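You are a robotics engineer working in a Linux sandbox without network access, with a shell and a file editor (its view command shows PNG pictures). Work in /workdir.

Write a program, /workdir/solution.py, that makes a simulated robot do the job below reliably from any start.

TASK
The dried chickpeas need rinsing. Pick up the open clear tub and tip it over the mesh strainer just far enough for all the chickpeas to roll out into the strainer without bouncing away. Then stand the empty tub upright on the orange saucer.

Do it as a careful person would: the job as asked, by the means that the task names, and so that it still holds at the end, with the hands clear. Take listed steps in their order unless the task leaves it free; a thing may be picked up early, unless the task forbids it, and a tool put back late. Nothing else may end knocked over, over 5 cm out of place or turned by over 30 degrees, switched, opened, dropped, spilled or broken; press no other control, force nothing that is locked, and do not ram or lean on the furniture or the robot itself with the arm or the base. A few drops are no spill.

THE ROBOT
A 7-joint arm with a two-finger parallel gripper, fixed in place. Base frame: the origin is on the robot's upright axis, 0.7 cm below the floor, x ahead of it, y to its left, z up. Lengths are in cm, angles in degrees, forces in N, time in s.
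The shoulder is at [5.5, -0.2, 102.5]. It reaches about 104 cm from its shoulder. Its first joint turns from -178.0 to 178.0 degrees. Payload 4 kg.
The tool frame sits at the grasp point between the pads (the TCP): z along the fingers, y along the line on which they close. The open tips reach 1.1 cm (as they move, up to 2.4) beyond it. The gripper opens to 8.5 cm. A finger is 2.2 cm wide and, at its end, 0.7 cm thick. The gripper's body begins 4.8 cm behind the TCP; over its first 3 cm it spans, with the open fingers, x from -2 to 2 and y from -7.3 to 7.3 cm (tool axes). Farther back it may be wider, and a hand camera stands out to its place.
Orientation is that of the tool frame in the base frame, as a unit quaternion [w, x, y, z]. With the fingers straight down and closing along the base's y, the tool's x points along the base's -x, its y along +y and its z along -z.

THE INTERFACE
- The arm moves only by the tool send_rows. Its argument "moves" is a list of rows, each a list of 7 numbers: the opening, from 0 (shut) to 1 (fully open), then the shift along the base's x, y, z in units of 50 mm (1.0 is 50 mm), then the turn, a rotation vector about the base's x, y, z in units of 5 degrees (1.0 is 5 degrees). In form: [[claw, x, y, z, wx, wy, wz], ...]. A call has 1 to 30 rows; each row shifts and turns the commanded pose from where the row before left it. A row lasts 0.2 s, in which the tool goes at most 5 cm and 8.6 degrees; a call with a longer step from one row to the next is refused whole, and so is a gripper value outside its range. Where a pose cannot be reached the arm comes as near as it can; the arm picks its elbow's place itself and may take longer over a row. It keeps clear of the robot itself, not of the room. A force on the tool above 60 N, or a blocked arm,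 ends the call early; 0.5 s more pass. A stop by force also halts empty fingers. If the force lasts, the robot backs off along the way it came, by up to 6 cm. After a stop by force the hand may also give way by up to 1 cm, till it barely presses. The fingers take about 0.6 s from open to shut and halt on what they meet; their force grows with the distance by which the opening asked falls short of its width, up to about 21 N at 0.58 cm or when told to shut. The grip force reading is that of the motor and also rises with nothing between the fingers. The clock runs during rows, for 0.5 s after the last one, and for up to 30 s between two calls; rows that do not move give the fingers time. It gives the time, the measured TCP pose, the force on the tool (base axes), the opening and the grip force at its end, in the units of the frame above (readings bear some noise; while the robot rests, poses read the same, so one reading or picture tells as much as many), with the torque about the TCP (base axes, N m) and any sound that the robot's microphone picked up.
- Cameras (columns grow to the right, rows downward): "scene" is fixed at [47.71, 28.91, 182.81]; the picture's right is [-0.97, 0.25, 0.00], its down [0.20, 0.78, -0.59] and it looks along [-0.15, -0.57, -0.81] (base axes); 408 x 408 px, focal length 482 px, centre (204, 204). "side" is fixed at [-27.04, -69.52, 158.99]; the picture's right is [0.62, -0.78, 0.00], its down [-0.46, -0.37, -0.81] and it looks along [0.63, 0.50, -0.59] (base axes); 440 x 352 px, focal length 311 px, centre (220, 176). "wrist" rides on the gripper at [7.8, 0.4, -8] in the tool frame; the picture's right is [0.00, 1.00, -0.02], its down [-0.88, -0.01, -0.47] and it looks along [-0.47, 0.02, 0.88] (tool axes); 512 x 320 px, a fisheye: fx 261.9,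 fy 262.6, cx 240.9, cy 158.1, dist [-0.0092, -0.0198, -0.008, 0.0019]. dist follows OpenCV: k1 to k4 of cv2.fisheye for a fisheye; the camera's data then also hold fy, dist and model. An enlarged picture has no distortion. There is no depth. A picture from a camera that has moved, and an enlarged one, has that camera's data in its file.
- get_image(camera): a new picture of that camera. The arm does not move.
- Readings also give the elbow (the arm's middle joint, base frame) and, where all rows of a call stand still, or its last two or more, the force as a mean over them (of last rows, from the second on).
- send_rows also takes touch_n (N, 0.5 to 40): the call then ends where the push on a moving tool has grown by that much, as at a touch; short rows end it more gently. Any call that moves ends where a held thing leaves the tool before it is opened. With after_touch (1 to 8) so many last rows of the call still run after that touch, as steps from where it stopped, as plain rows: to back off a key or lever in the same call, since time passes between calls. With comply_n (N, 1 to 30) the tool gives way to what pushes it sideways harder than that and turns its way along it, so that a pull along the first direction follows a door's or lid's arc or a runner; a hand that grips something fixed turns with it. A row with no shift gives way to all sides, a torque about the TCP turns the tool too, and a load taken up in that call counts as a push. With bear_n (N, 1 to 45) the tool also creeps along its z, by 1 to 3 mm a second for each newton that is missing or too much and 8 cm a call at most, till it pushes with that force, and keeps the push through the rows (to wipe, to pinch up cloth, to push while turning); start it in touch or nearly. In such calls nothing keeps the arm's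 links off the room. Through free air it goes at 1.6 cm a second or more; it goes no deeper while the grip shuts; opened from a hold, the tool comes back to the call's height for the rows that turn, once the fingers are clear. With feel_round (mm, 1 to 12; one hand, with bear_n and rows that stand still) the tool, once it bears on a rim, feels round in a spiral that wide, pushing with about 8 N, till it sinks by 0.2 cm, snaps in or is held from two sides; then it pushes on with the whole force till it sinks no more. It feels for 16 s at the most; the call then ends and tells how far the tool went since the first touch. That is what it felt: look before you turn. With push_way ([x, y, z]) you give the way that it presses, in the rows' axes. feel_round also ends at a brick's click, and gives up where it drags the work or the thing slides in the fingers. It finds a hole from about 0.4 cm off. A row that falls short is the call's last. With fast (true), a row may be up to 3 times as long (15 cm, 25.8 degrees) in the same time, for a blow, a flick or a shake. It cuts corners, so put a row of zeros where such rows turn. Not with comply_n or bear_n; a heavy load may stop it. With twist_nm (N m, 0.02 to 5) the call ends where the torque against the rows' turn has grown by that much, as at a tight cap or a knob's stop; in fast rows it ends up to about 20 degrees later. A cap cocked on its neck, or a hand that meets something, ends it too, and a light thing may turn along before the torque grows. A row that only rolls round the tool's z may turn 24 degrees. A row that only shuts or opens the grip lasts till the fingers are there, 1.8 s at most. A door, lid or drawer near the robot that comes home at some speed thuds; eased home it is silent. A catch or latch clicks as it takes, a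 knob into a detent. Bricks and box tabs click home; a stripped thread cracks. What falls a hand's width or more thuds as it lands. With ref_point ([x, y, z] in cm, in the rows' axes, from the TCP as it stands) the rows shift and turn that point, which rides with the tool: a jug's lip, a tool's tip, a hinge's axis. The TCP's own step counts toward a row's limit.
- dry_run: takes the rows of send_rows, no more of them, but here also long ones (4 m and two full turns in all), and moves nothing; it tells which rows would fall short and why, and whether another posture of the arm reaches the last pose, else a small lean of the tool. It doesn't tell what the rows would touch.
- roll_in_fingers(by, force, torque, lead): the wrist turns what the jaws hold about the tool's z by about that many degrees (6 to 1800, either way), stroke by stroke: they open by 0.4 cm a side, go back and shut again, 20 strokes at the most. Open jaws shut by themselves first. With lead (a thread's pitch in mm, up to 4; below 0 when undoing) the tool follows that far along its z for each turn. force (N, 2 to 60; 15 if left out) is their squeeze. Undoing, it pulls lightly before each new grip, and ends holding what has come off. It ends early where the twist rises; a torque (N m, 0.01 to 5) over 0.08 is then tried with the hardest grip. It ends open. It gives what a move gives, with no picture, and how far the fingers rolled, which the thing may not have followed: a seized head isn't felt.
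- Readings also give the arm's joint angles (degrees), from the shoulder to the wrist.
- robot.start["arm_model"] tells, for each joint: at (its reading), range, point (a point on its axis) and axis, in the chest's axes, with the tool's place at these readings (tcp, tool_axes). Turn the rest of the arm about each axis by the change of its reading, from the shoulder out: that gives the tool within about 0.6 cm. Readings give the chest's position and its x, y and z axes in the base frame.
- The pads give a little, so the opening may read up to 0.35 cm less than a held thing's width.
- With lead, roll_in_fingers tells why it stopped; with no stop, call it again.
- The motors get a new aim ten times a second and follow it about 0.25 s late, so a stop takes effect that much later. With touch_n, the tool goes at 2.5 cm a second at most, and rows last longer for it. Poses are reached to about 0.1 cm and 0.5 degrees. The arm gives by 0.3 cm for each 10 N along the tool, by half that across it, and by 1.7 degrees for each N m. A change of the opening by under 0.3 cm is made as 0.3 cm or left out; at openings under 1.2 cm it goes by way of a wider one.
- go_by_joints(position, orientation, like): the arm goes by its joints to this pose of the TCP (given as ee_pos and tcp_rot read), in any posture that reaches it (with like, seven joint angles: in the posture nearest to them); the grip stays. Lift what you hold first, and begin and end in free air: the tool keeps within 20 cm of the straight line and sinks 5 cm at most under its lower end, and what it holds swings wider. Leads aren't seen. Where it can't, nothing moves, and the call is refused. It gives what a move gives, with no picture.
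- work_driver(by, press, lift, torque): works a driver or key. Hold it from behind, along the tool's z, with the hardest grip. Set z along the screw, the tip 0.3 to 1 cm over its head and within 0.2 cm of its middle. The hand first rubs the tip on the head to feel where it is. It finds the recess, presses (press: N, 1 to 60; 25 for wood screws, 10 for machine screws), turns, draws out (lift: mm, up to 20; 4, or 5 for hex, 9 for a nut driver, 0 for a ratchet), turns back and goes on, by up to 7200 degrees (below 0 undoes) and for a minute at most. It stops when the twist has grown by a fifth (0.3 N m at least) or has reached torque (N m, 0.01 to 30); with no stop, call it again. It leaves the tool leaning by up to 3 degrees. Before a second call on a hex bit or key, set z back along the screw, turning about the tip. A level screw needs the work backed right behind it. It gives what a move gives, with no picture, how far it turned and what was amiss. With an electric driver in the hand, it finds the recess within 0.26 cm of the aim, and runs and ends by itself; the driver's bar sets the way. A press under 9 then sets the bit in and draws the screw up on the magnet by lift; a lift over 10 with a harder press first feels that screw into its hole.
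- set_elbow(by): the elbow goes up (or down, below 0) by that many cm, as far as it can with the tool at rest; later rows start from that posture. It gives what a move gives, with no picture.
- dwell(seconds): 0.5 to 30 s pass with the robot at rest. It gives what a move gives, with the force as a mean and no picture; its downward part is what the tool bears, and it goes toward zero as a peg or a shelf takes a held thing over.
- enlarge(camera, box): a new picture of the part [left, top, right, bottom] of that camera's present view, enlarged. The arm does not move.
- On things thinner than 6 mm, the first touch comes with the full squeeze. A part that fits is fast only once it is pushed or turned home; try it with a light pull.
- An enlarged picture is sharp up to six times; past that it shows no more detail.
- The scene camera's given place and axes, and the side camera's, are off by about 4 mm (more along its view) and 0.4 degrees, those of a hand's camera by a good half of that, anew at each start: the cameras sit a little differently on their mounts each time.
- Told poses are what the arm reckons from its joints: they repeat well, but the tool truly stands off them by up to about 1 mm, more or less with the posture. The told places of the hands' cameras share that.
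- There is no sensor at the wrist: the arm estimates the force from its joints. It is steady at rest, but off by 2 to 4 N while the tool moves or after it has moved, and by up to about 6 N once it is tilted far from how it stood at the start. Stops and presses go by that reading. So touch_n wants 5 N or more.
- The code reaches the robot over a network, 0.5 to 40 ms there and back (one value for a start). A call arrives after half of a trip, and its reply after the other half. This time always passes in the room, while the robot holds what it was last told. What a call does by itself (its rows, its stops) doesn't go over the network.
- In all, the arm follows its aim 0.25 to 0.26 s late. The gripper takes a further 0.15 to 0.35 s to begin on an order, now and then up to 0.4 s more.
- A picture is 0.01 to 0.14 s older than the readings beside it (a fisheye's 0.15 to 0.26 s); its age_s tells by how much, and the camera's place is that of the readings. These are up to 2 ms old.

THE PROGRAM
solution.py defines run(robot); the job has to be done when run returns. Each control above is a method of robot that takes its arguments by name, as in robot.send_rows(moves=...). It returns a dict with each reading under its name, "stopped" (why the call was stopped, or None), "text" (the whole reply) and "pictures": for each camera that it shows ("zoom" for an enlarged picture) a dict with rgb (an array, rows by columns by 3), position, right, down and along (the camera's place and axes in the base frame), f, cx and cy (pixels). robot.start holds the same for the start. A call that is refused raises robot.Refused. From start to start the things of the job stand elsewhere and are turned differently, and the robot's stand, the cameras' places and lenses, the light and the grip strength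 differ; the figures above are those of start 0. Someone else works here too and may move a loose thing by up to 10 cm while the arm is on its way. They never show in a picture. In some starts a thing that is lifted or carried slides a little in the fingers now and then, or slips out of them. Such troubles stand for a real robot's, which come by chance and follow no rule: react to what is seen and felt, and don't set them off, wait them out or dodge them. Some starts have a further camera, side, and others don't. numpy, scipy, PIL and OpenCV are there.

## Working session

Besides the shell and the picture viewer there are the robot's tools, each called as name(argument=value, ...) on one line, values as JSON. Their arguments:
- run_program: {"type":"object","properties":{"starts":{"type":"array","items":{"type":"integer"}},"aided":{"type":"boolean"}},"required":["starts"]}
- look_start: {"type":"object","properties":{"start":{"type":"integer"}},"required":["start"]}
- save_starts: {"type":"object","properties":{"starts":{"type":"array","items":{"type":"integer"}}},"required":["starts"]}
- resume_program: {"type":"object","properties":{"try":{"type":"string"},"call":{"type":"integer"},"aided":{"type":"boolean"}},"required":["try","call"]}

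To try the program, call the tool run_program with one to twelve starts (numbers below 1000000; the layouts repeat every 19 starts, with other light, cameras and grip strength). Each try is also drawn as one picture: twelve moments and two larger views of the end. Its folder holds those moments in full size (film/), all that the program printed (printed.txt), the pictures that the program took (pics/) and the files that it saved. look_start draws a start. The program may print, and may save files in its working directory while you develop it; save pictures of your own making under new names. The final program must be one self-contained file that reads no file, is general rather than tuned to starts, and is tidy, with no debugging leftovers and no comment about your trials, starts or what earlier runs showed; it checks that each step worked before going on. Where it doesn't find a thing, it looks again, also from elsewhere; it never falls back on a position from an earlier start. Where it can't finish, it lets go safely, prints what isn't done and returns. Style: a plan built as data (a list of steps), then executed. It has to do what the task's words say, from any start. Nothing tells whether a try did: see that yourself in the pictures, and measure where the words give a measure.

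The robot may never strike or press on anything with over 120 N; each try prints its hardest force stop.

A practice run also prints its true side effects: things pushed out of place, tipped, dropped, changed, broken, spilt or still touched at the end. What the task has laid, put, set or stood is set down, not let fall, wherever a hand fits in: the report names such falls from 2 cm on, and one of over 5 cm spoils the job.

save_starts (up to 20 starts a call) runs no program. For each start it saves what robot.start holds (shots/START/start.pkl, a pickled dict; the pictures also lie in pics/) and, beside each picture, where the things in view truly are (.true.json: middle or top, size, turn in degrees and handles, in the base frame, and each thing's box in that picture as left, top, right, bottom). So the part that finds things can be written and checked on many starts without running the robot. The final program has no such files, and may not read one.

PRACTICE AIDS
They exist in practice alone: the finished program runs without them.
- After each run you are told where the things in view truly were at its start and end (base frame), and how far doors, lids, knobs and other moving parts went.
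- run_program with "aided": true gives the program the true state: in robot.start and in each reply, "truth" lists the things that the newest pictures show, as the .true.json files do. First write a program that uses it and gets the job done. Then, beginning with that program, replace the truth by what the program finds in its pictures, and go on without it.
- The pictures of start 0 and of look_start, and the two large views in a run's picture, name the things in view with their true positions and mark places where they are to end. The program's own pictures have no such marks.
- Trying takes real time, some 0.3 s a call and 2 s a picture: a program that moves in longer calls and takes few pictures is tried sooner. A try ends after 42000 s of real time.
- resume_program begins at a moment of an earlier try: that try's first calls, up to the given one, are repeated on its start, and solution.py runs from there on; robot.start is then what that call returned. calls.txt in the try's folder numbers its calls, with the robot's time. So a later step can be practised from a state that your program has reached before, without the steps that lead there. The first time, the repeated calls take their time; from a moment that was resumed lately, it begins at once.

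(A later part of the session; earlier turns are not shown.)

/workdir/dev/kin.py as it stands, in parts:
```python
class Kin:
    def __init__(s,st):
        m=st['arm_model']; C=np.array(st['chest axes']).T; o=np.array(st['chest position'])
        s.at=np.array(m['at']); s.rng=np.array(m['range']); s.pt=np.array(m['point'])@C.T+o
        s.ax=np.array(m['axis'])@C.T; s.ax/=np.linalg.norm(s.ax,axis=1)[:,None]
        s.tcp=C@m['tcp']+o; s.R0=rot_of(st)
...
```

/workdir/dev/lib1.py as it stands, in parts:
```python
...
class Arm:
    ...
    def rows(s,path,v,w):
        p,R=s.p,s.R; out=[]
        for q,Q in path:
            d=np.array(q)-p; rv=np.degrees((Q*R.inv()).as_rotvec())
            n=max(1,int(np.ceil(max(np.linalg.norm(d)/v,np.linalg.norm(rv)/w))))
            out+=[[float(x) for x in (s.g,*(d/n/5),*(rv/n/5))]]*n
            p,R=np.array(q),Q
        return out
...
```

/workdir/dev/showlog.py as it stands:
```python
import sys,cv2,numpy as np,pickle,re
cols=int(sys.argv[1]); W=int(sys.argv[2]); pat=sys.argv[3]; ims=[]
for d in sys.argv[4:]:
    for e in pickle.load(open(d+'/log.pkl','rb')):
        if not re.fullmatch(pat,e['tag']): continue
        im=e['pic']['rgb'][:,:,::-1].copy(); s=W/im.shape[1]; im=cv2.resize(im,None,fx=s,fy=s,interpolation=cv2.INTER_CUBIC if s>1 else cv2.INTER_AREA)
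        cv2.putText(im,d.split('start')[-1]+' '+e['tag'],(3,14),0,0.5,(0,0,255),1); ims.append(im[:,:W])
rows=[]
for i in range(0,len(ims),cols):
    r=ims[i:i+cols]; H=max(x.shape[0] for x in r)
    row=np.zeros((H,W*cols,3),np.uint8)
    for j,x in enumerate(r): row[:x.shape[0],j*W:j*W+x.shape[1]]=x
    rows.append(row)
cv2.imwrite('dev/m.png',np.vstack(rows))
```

View /workdir/dev/m.png

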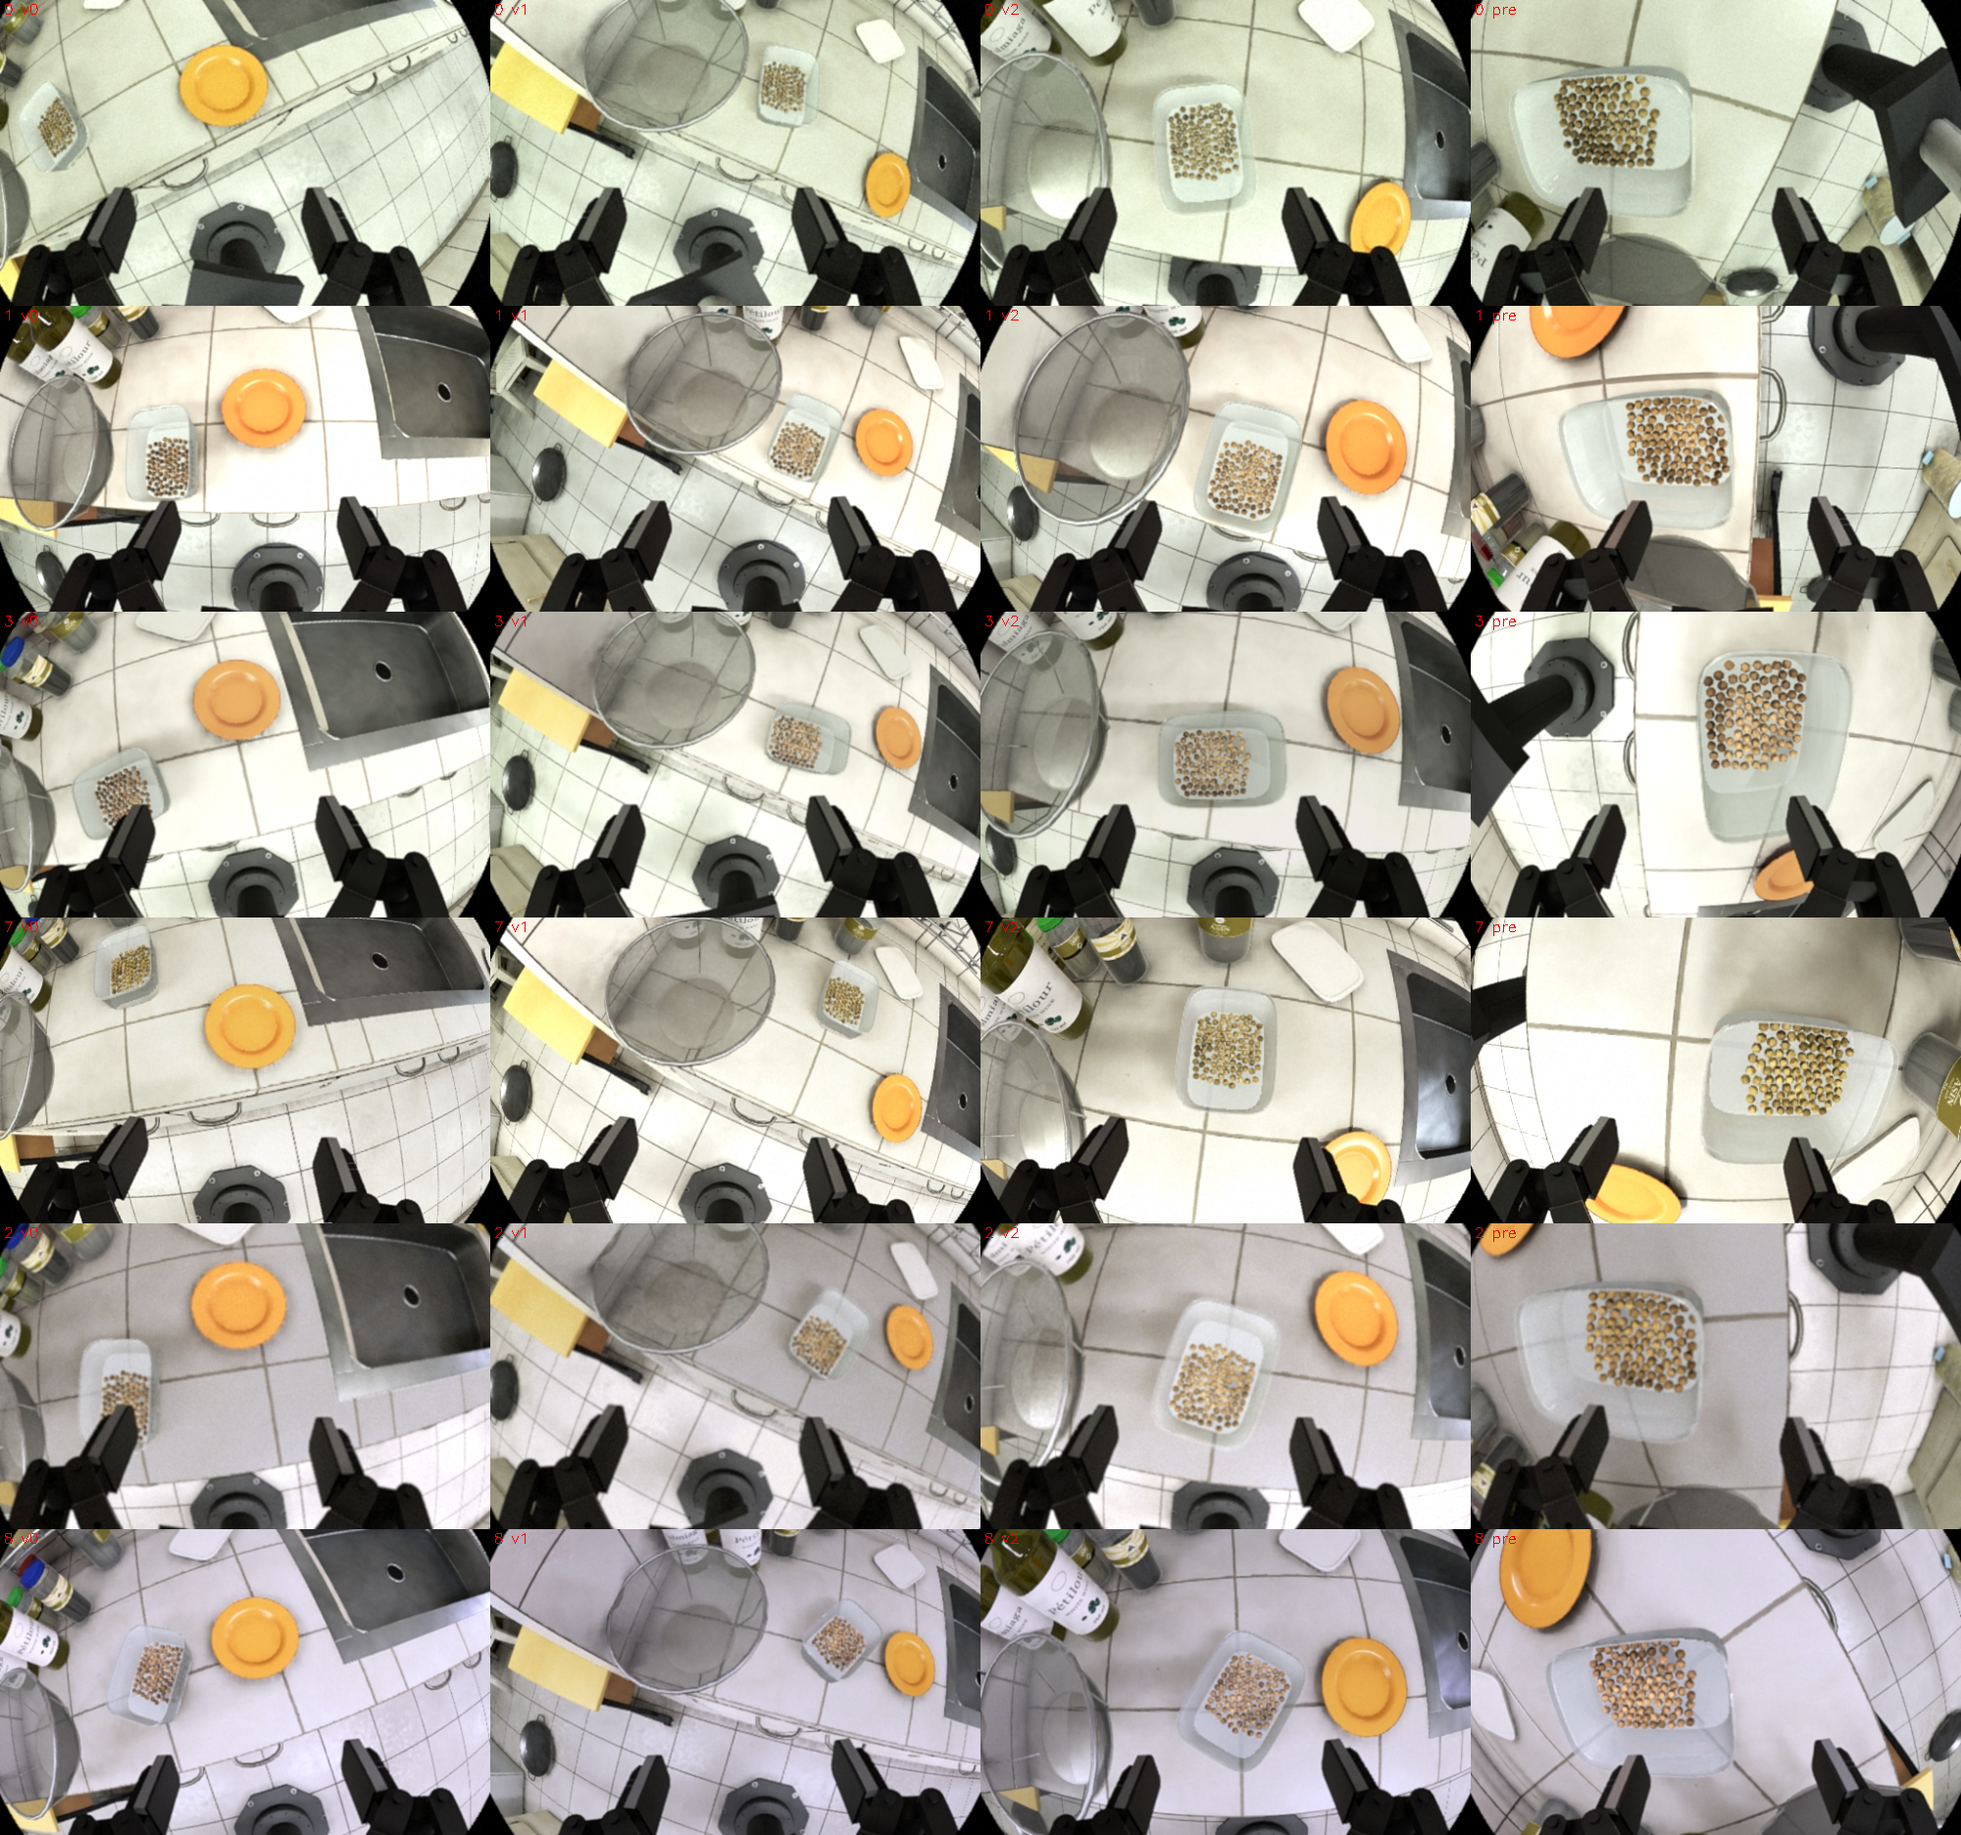

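```bash
cd /workdir && python3 dev/showlog.py 4 500 'lift|turned|p35|p95|back35|back0|over7|end' runs/008_start{2,8,11}
```

```text
(no output)
```

View /workdir/dev/m.png

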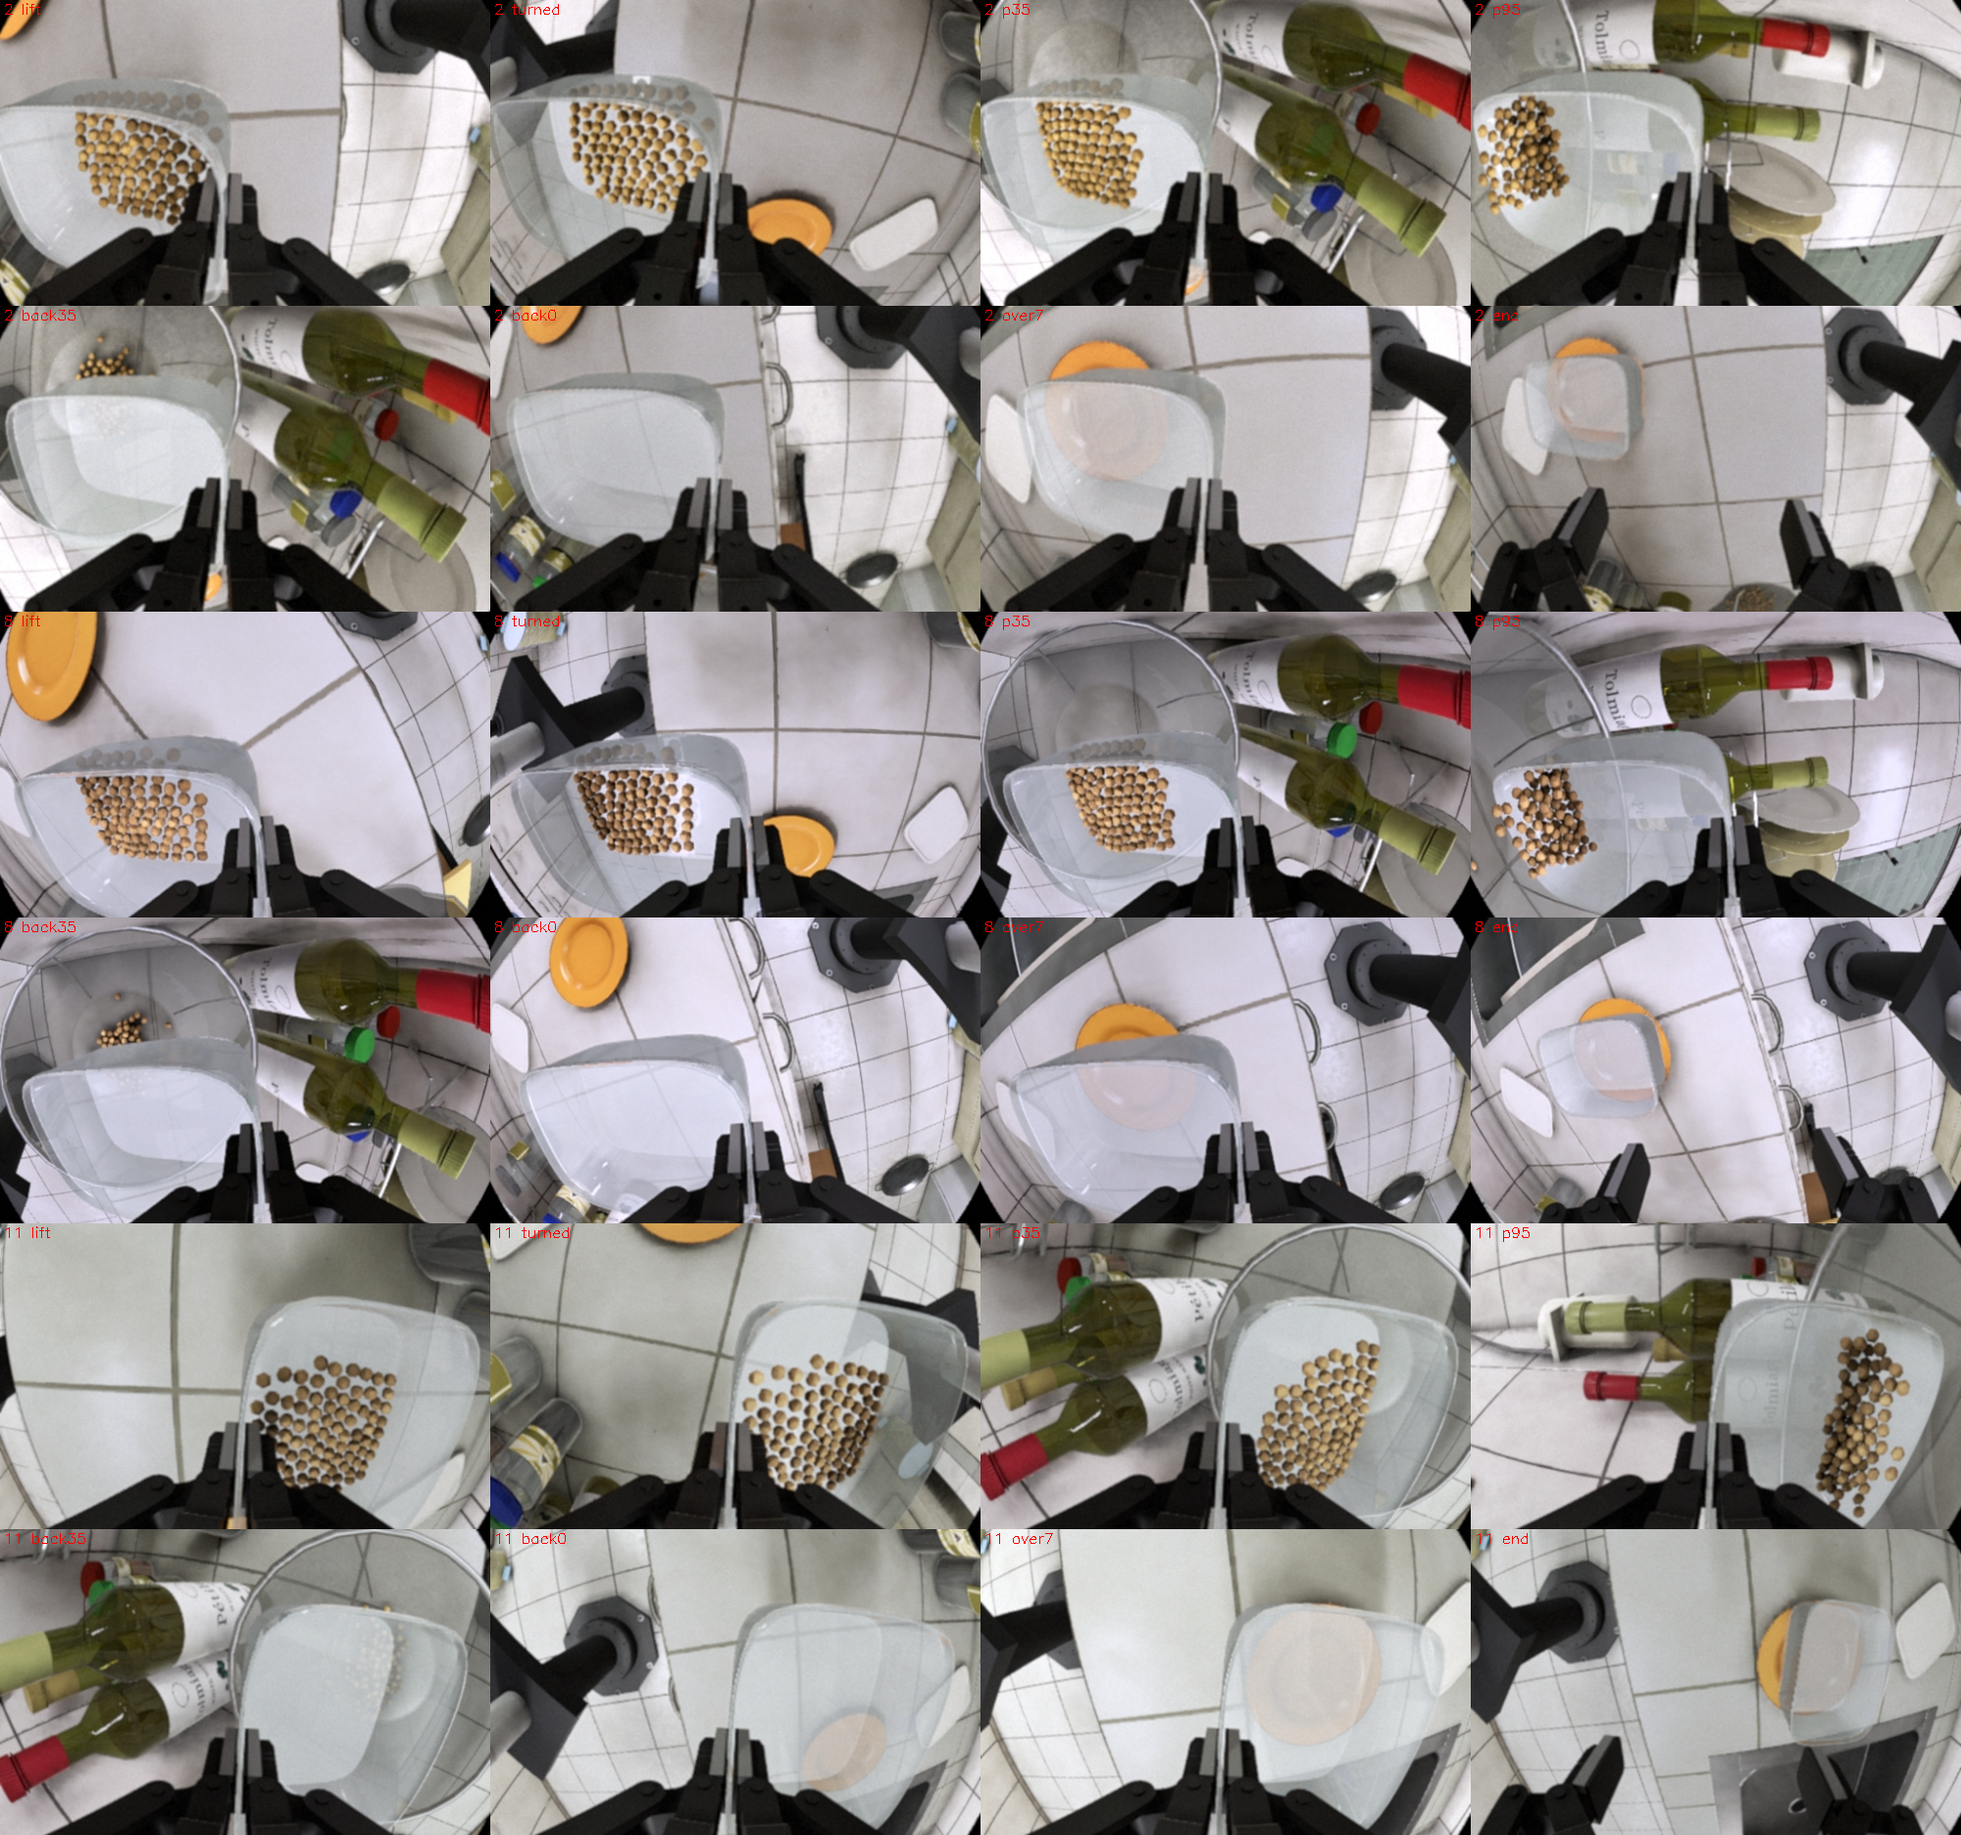

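```bash
cd /workdir && cat > dev/data.py <<'E'
import pickle,glob,numpy as np
from scipy.spatial.transform import Rotation as Rot
def load(pat='runs/00[678]_start*'):
    D={}
    for d in sorted(glob.glob(pat)):
        try: L=pickle.load(open(d+'/log.pkl','rb'))
        except Exception as e: continue
        D[d.split('/')[1].replace('_start','_')]={e['tag']:e for e in L}
    return D
E
python3 - <<'E'
import sys; sys.path.insert(0,'dev')
from data import *
import json
D=load()
for k,L in D.items():
    print(k,[ (t,L[t]['T']['food tub']['centre'],L[t]['T']['food tub']['yaw']) for t in ('s_tub','pre') if t in L], len(L))
S=set()
for f in glob.glob('shots/*/pics/*scene.true.json'):
    for t in json.load(open(f))['things']: S.add((t['name'],tuple(t['size'])))
print(S)
e=D['008_2']['v2_tub']['pic']; print({k:v for k,v in e.items() if k!='rgb'},e['rgb'].shape)
e=D['008_2']['v2']['pic']; print({k:v for k,v in e.items() if k!='rgb'},e['rgb'].shape)
e=D['008_2']['s_tub']['pic']; print({k:v for k,v in e.items() if k!='rgb'},e['rgb'].shape)
E
python3 dev/showlog.py 6 330 'v2_tub|pre_tub' runs/007_start{0,1,3,7} runs/008_start*
```

```text
006_0 [('s_tub', [44.5, -34.5, 90.0], 144.0), ('pre', [44.5, -34.5, 90.0], 144.0)] 35
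006_5 [('s_tub', [59.6, -35.8, 90.2], 160.0), ('pre', [59.6, -35.8, 90.2], 160.0)] 56
007_0 [('s_tub', [44.5, -34.5, 90.0], 144.0), ('pre', [44.5, -34.5, 90.0], 144.0)] 49
007_1 [('s_tub', [54.9, -19.1, 88.4], -38.0), ('pre', [54.9, -19.1, 88.4], -38.0)] 49
007_3 [('s_tub', [51.8, -24.6, 89.3], -120.0), ('pre', [51.8, -24.6, 89.3], -120.0)] 49
007_7 [('s_tub', [60.4, -41.3, 89.7], 143.0), ('pre', [60.4, -41.3, 89.7], 143.0)] 49
008_10 [('s_tub', [53.9, -30.9, 89.7], 165.0), ('pre', [53.9, -30.9, 89.7], 165.0)] 47
008_11 [('s_tub', [59.4, -34.1, 89.4], 51.0), ('pre', [59.4, -34.1, 89.4], 51.0)] 47
008_12 [('s_tub', [56.6, -35.1, 89.1], -65.0), ('pre', [56.6, -35.1, 89.1], -65.0)] 47
008_13 [('s_tub', [57.4, -36.3, 89.6], 113.0), ('pre', [57.4, -36.3, 89.6], 113.0)] 47
008_14 [('s_tub', [55.1, -37.0, 90.2], -42.0), ('pre', [55.1, -37.0, 90.2], -42.0)] 47
008_15 [('s_tub', [59.0, -35.7, 89.7], -40.0), ('pre', [59.0, -35.7, 89.7], -40.0)] 47
008_16 [('s_tub', [49.4, -31.9, 88.7], -168.0), ('pre', [49.4, -31.9, 88.7], -168.0)] 47
008_2 [('s_tub', [43.9, -39.2, 89.8], -61.0), ('pre', [43.9, -39.2, 89.8], -61.0)] 47
008_4 [('s_tub', [41.5, -35.6, 88.6], 33.0), ('pre', [41.5, -35.6, 88.6], 33.0)] 31
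008_6 [('s_tub', [48.6, -32.9, 89.4], -8.0), ('pre', [48.6, -32.9, 89.4], -8.0)] 25
008_8 [('s_tub', [53.7, -34.9, 90.2], 109.0), ('pre', [53.7, -34.9, 90.2], 109.0)] 47
008_9 [('s_tub', [46.0, -38.0, 89.7], 155.0), ('pre', [46.0, -38.0, 89.7], 155.0)] 47Traceback (most recent call last):
  File "<stdin>", line 9, in <module>
KeyError: 'size'
```

View /workdir/dev/m.png

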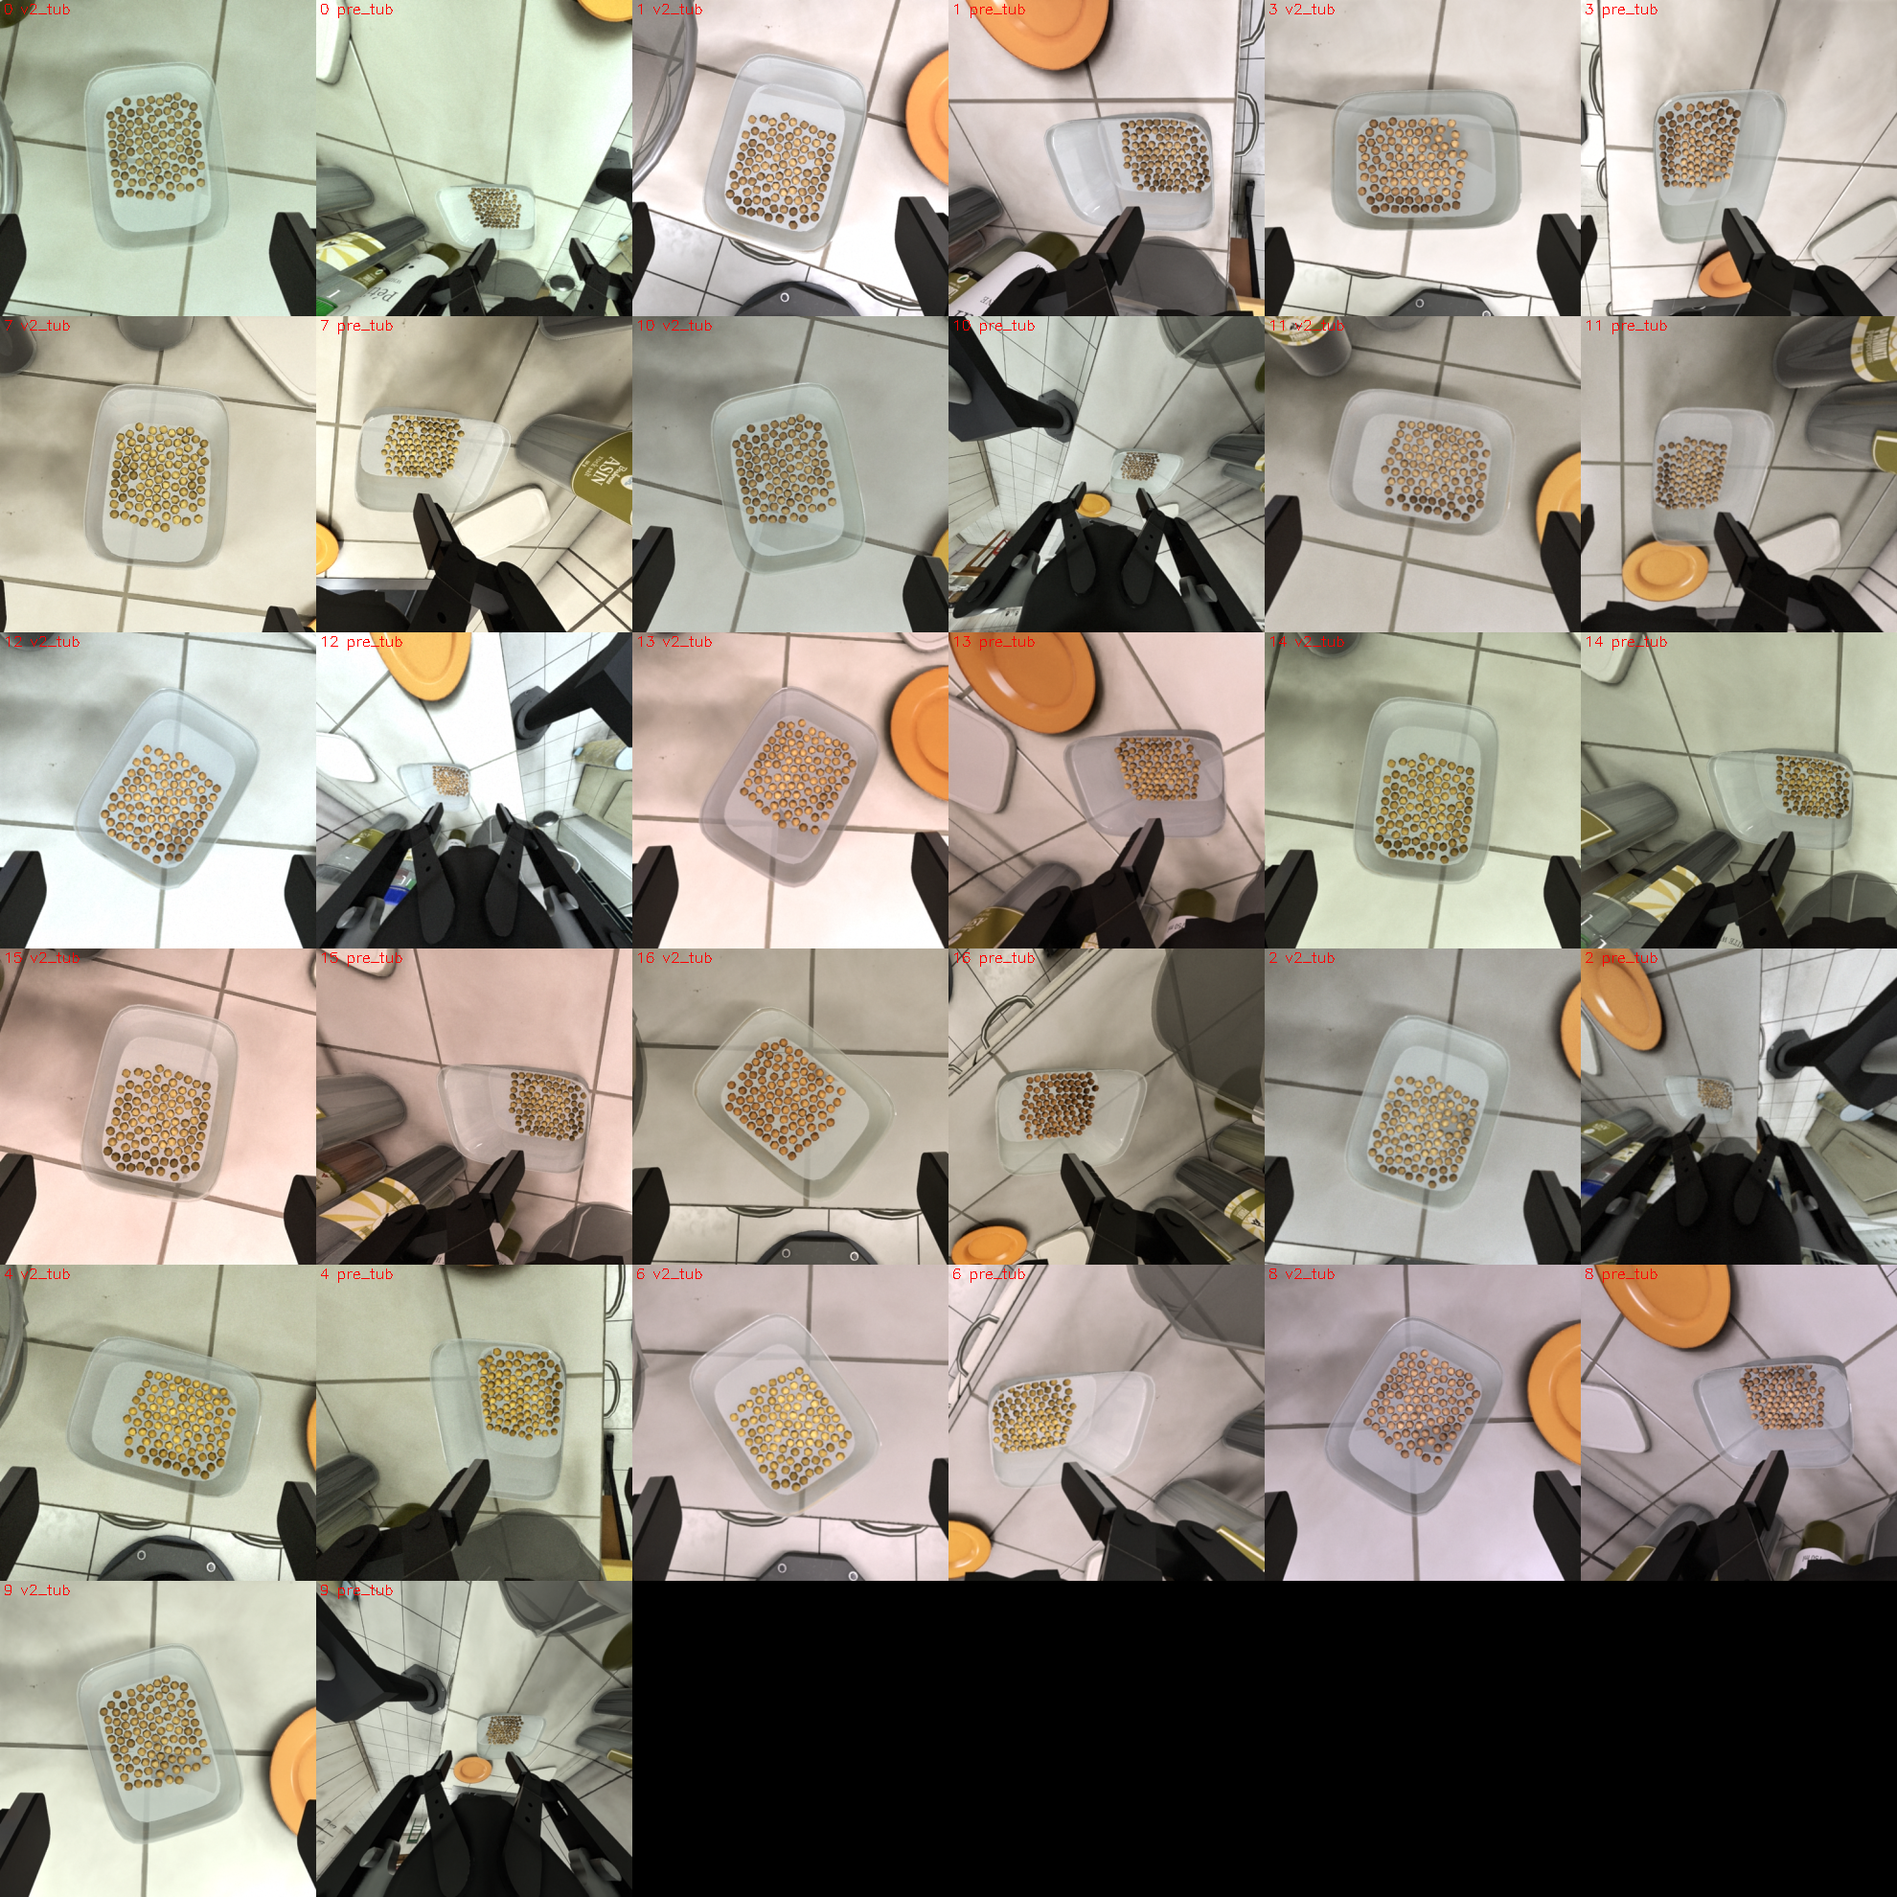

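```bash
cd /workdir && cat > dev/vis.py <<'E'
import numpy as np, cv2
from scipy.spatial.transform import Rotation as Rot
Z=np.array([0,0,1.])
BINS=12
class Picture:
    def __init__(s,data):
        s.rgb=np.asarray(data['rgb'],np.float32); s.h,s.w=s.rgb.shape[:2]
        s.eye=np.array(data['position'],float); s.axes=np.array([data['right'],data['down'],data['along']],float)
        s.f=np.array([data['f'],data.get('fy') or data['f']]); s.c=np.array([data['cx'],data['cy']],float)-.5
        s.dist=data.get('dist') if data.get('model')=='fisheye' else None
        s._e={}
    def project(s,P):
        d=(P-s.eye)@s.axes.T
        if s.dist is None: k=1/np.maximum(d[...,2],1e-3)
        else:
            r=np.hypot(d[...,0],d[...,1])+1e-9; t=np.minimum(np.arctan2(r,d[...,2]),1.5)
            k=t*np.polyval([*s.dist[::-1],1],t*t)/r
        return s.c+s.f*d[...,:2]*k[...,None]
    def edges(s,blur):
        if blur in s._e: return s._e[blur]
        if blur:
            s._e[blur]=np.array([cv2.GaussianBlur(cv2.dilate(e,cv2.getStructuringElement(cv2.MORPH_ELLIPSE,(2*blur+1,)*2)),(0,0),blur*.6) for e in s.edges(0)])
            s._e[blur]-=.5*np.roll(s._e[blur],BINS//2,0)
            return s._e[blur]
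        r,g,b=np.moveaxis(s.rgb,2,0); ch=np.dstack([r+g+b,r-b])
        y,x=np.mgrid[-9:10,-9:10]; R=[]
        for a in np.arange(BINS)*np.pi/BINS:
            t,n=x*np.cos(a)+y*np.sin(a),y*np.cos(a)-x*np.sin(a)
            k=n*np.exp(-n*n/(2*1.1**2)-t*t/(2*3.5**2)); R.append(cv2.filter2D(ch,-1,(2*k/abs(k).sum()).astype(np.float32)))
        R=np.array(R); noise=np.maximum(np.median(abs(R[:,::4,::4]),axis=(0,1,2)),[.6,.15])
        s.noise=noise
        E=np.linalg.norm(R/noise.astype(np.float32),axis=3)
        top=cv2.dilate(E.max(0),np.ones((5,5)))
        e=E*E/(top*top+25)
        e[:,[0,-1]]=0; e[:,:,[0,-1]]=0
        s._e[0]=e; return e
    def support(s,curves,blur=0):
        uv=s.project(curves); d=np.roll(uv,-1,-2)-np.roll(uv,1,-2)
        k=np.rint(np.arctan2(d[...,1],d[...,0])*BINS/np.pi).astype(int)%BINS
        u=np.clip(np.rint(uv[...,0]),0,s.w-1).astype(int); v=np.clip(np.rint(uv[...,1]),0,s.h-1).astype(int)
        return s.edges(blur)[k,v,u]
def refine(score,x,spread,rounds=12,n=150,seed=0):
    rng=np.random.default_rng(seed); x=np.array(x,float); cov=np.diag(np.square(spread)); best,top=x,-9
    for _ in range(rounds):
        X=np.vstack([x,best,rng.multivariate_normal(x,cov,n)]); sc=score(X); o=np.argsort(-sc)[:n//8]
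        best,top=X[o[0]],sc[o[0]]; d=X[o]-x; cov=.3*cov+.7*d.T@d/len(o); x=X[o].mean(0)
    return best,top
def draw(pic,curves,col=(0,0,255),im=None,k=1):
    if im is None: im=cv2.resize(pic.rgb[:,:,::-1].astype(np.uint8),None,fx=k,fy=k,interpolation=cv2.INTER_CUBIC)
    for u,v in pic.project(np.reshape(curves,(-1,3))):
        if abs(u)+abs(v)<1e4: cv2.circle(im,(int(((u+.5)*k-.5)*16),int(((v+.5)*k-.5)*16)),16,col,-1,cv2.LINE_AA,4)
    return im
def sheet(ims,cols,W,out='dev/m.png'):
    ims=[cv2.resize(i,(W,i.shape[0]*W//i.shape[1]),interpolation=cv2.INTER_AREA) for i in ims]; rows=[]
    for i in range(0,len(ims),cols):
        r=ims[i:i+cols]; H=max(x.shape[0] for x in r); row=np.zeros((H,W*cols,3),np.uint8)
        for j,x in enumerate(r): row[:x.shape[0],j*W:j*W+x.shape[1]]=x
        rows.append(row)
    cv2.imwrite(out,np.vstack(rows))
def showe(p,blur=0):
    e=p.edges(blur); hsv=np.dstack([e.argmax(0)*15,np.full(e.shape[1:],255),np.clip(e.max(0)*255,0,255)]).astype(np.uint8)
    return cv2.cvtColor(hsv,cv2.COLOR_HSV2BGR)
E
python3 - <<'E'
import sys,time; sys.path.insert(0,'dev')
from data import *; from vis import *
D=load('runs/008_start*')
ims=[]
for r,t in (('008_16','v2_tub'),('008_10','v2_tub'),('008_6','s_tub'),('008_16','s_S'),('008_16','pre'),('008_6','pre'),('008_2','back0'),('008_11','back0'),('008_2','v1'),('008_2','p35')):
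    p=Picture(D[r][t]['pic']); t0=time.time(); p.edges(0); print(t,time.time()-t0,p.noise,{k:v for k,v in D[r][t]['pic'].items() if k in('f','fy','cx','cy','model','dist')}); ims+=[draw(p,np.zeros((0,3))),showe(p)]
sheet(ims,4,500)
E
```

```text
v2_tub 0.35626792907714844 [2.89824677 0.35740155] {'f': 548.8, 'cx': 281.1, 'cy': 220.0}
v2_tub 0.27866077423095703 [2.67141938 0.41020823] {'f': 553.3, 'cx': 217.8, 'cy': 285.9}
s_tub 0.1457972526550293 [3.51683736 0.34210122] {'f': 1764.6, 'cx': 29.1, 'cy': 0.0}
s_S 0.14649271965026855 [3.54189062 0.51344657] {'f': 1108.8, 'cx': 349.4, 'cy': -4.0}
pre 0.1807410717010498 [5.38661194 0.4521994 ] {'f': 260.1, 'cx': 262.9, 'cy': 161.3, 'fy': 260.8, 'dist': array([-0.0378, -0.0127, -0.0074,  0.0019]), 'model': 'fisheye'}
pre 0.17801475524902344 [5.44384956 0.36511374] {'f': 258.6, 'cx': 245.6, 'cy': 158.8, 'fy': 259.3, 'dist': array([ 0.0144, -0.0091, -0.0059,  0.0021]), 'model': 'fisheye'}
back0 0.17719674110412598 [5.31663418 0.5853827 ] {'f': 282.0, 'cx': 261.6, 'cy': 165.3, 'fy': 282.8, 'dist': array([-0.0278, -0.0202, -0.0064,  0.0012]), 'model': 'fisheye'}
back0 0.18169546127319336 [4.889606   0.47295645] {'f': 274.0, 'cx': 247.4, 'cy': 160.5, 'fy': 274.7, 'dist': array([-0.0042, -0.012 , -0.0082,  0.0018]), 'model': 'fisheye'}
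v1 0.18299126625061035 [7.04897642 0.61609864] {'f': 282.0, 'cx': 261.6, 'cy': 165.3, 'fy': 282.8, 'dist': array([-0.0278, -0.0202, -0.0064,  0.0012]), 'model': 'fisheye'}
p35 0.1834421157836914 [8.84178925 0.79471141] {'f': 282.0, 'cx': 261.6, 'cy': 165.3, 'fy': 282.8, 'dist': array([-0.0278, -0.0202, -0.0064,  0.0012]), 'model': 'fisheye'}
```

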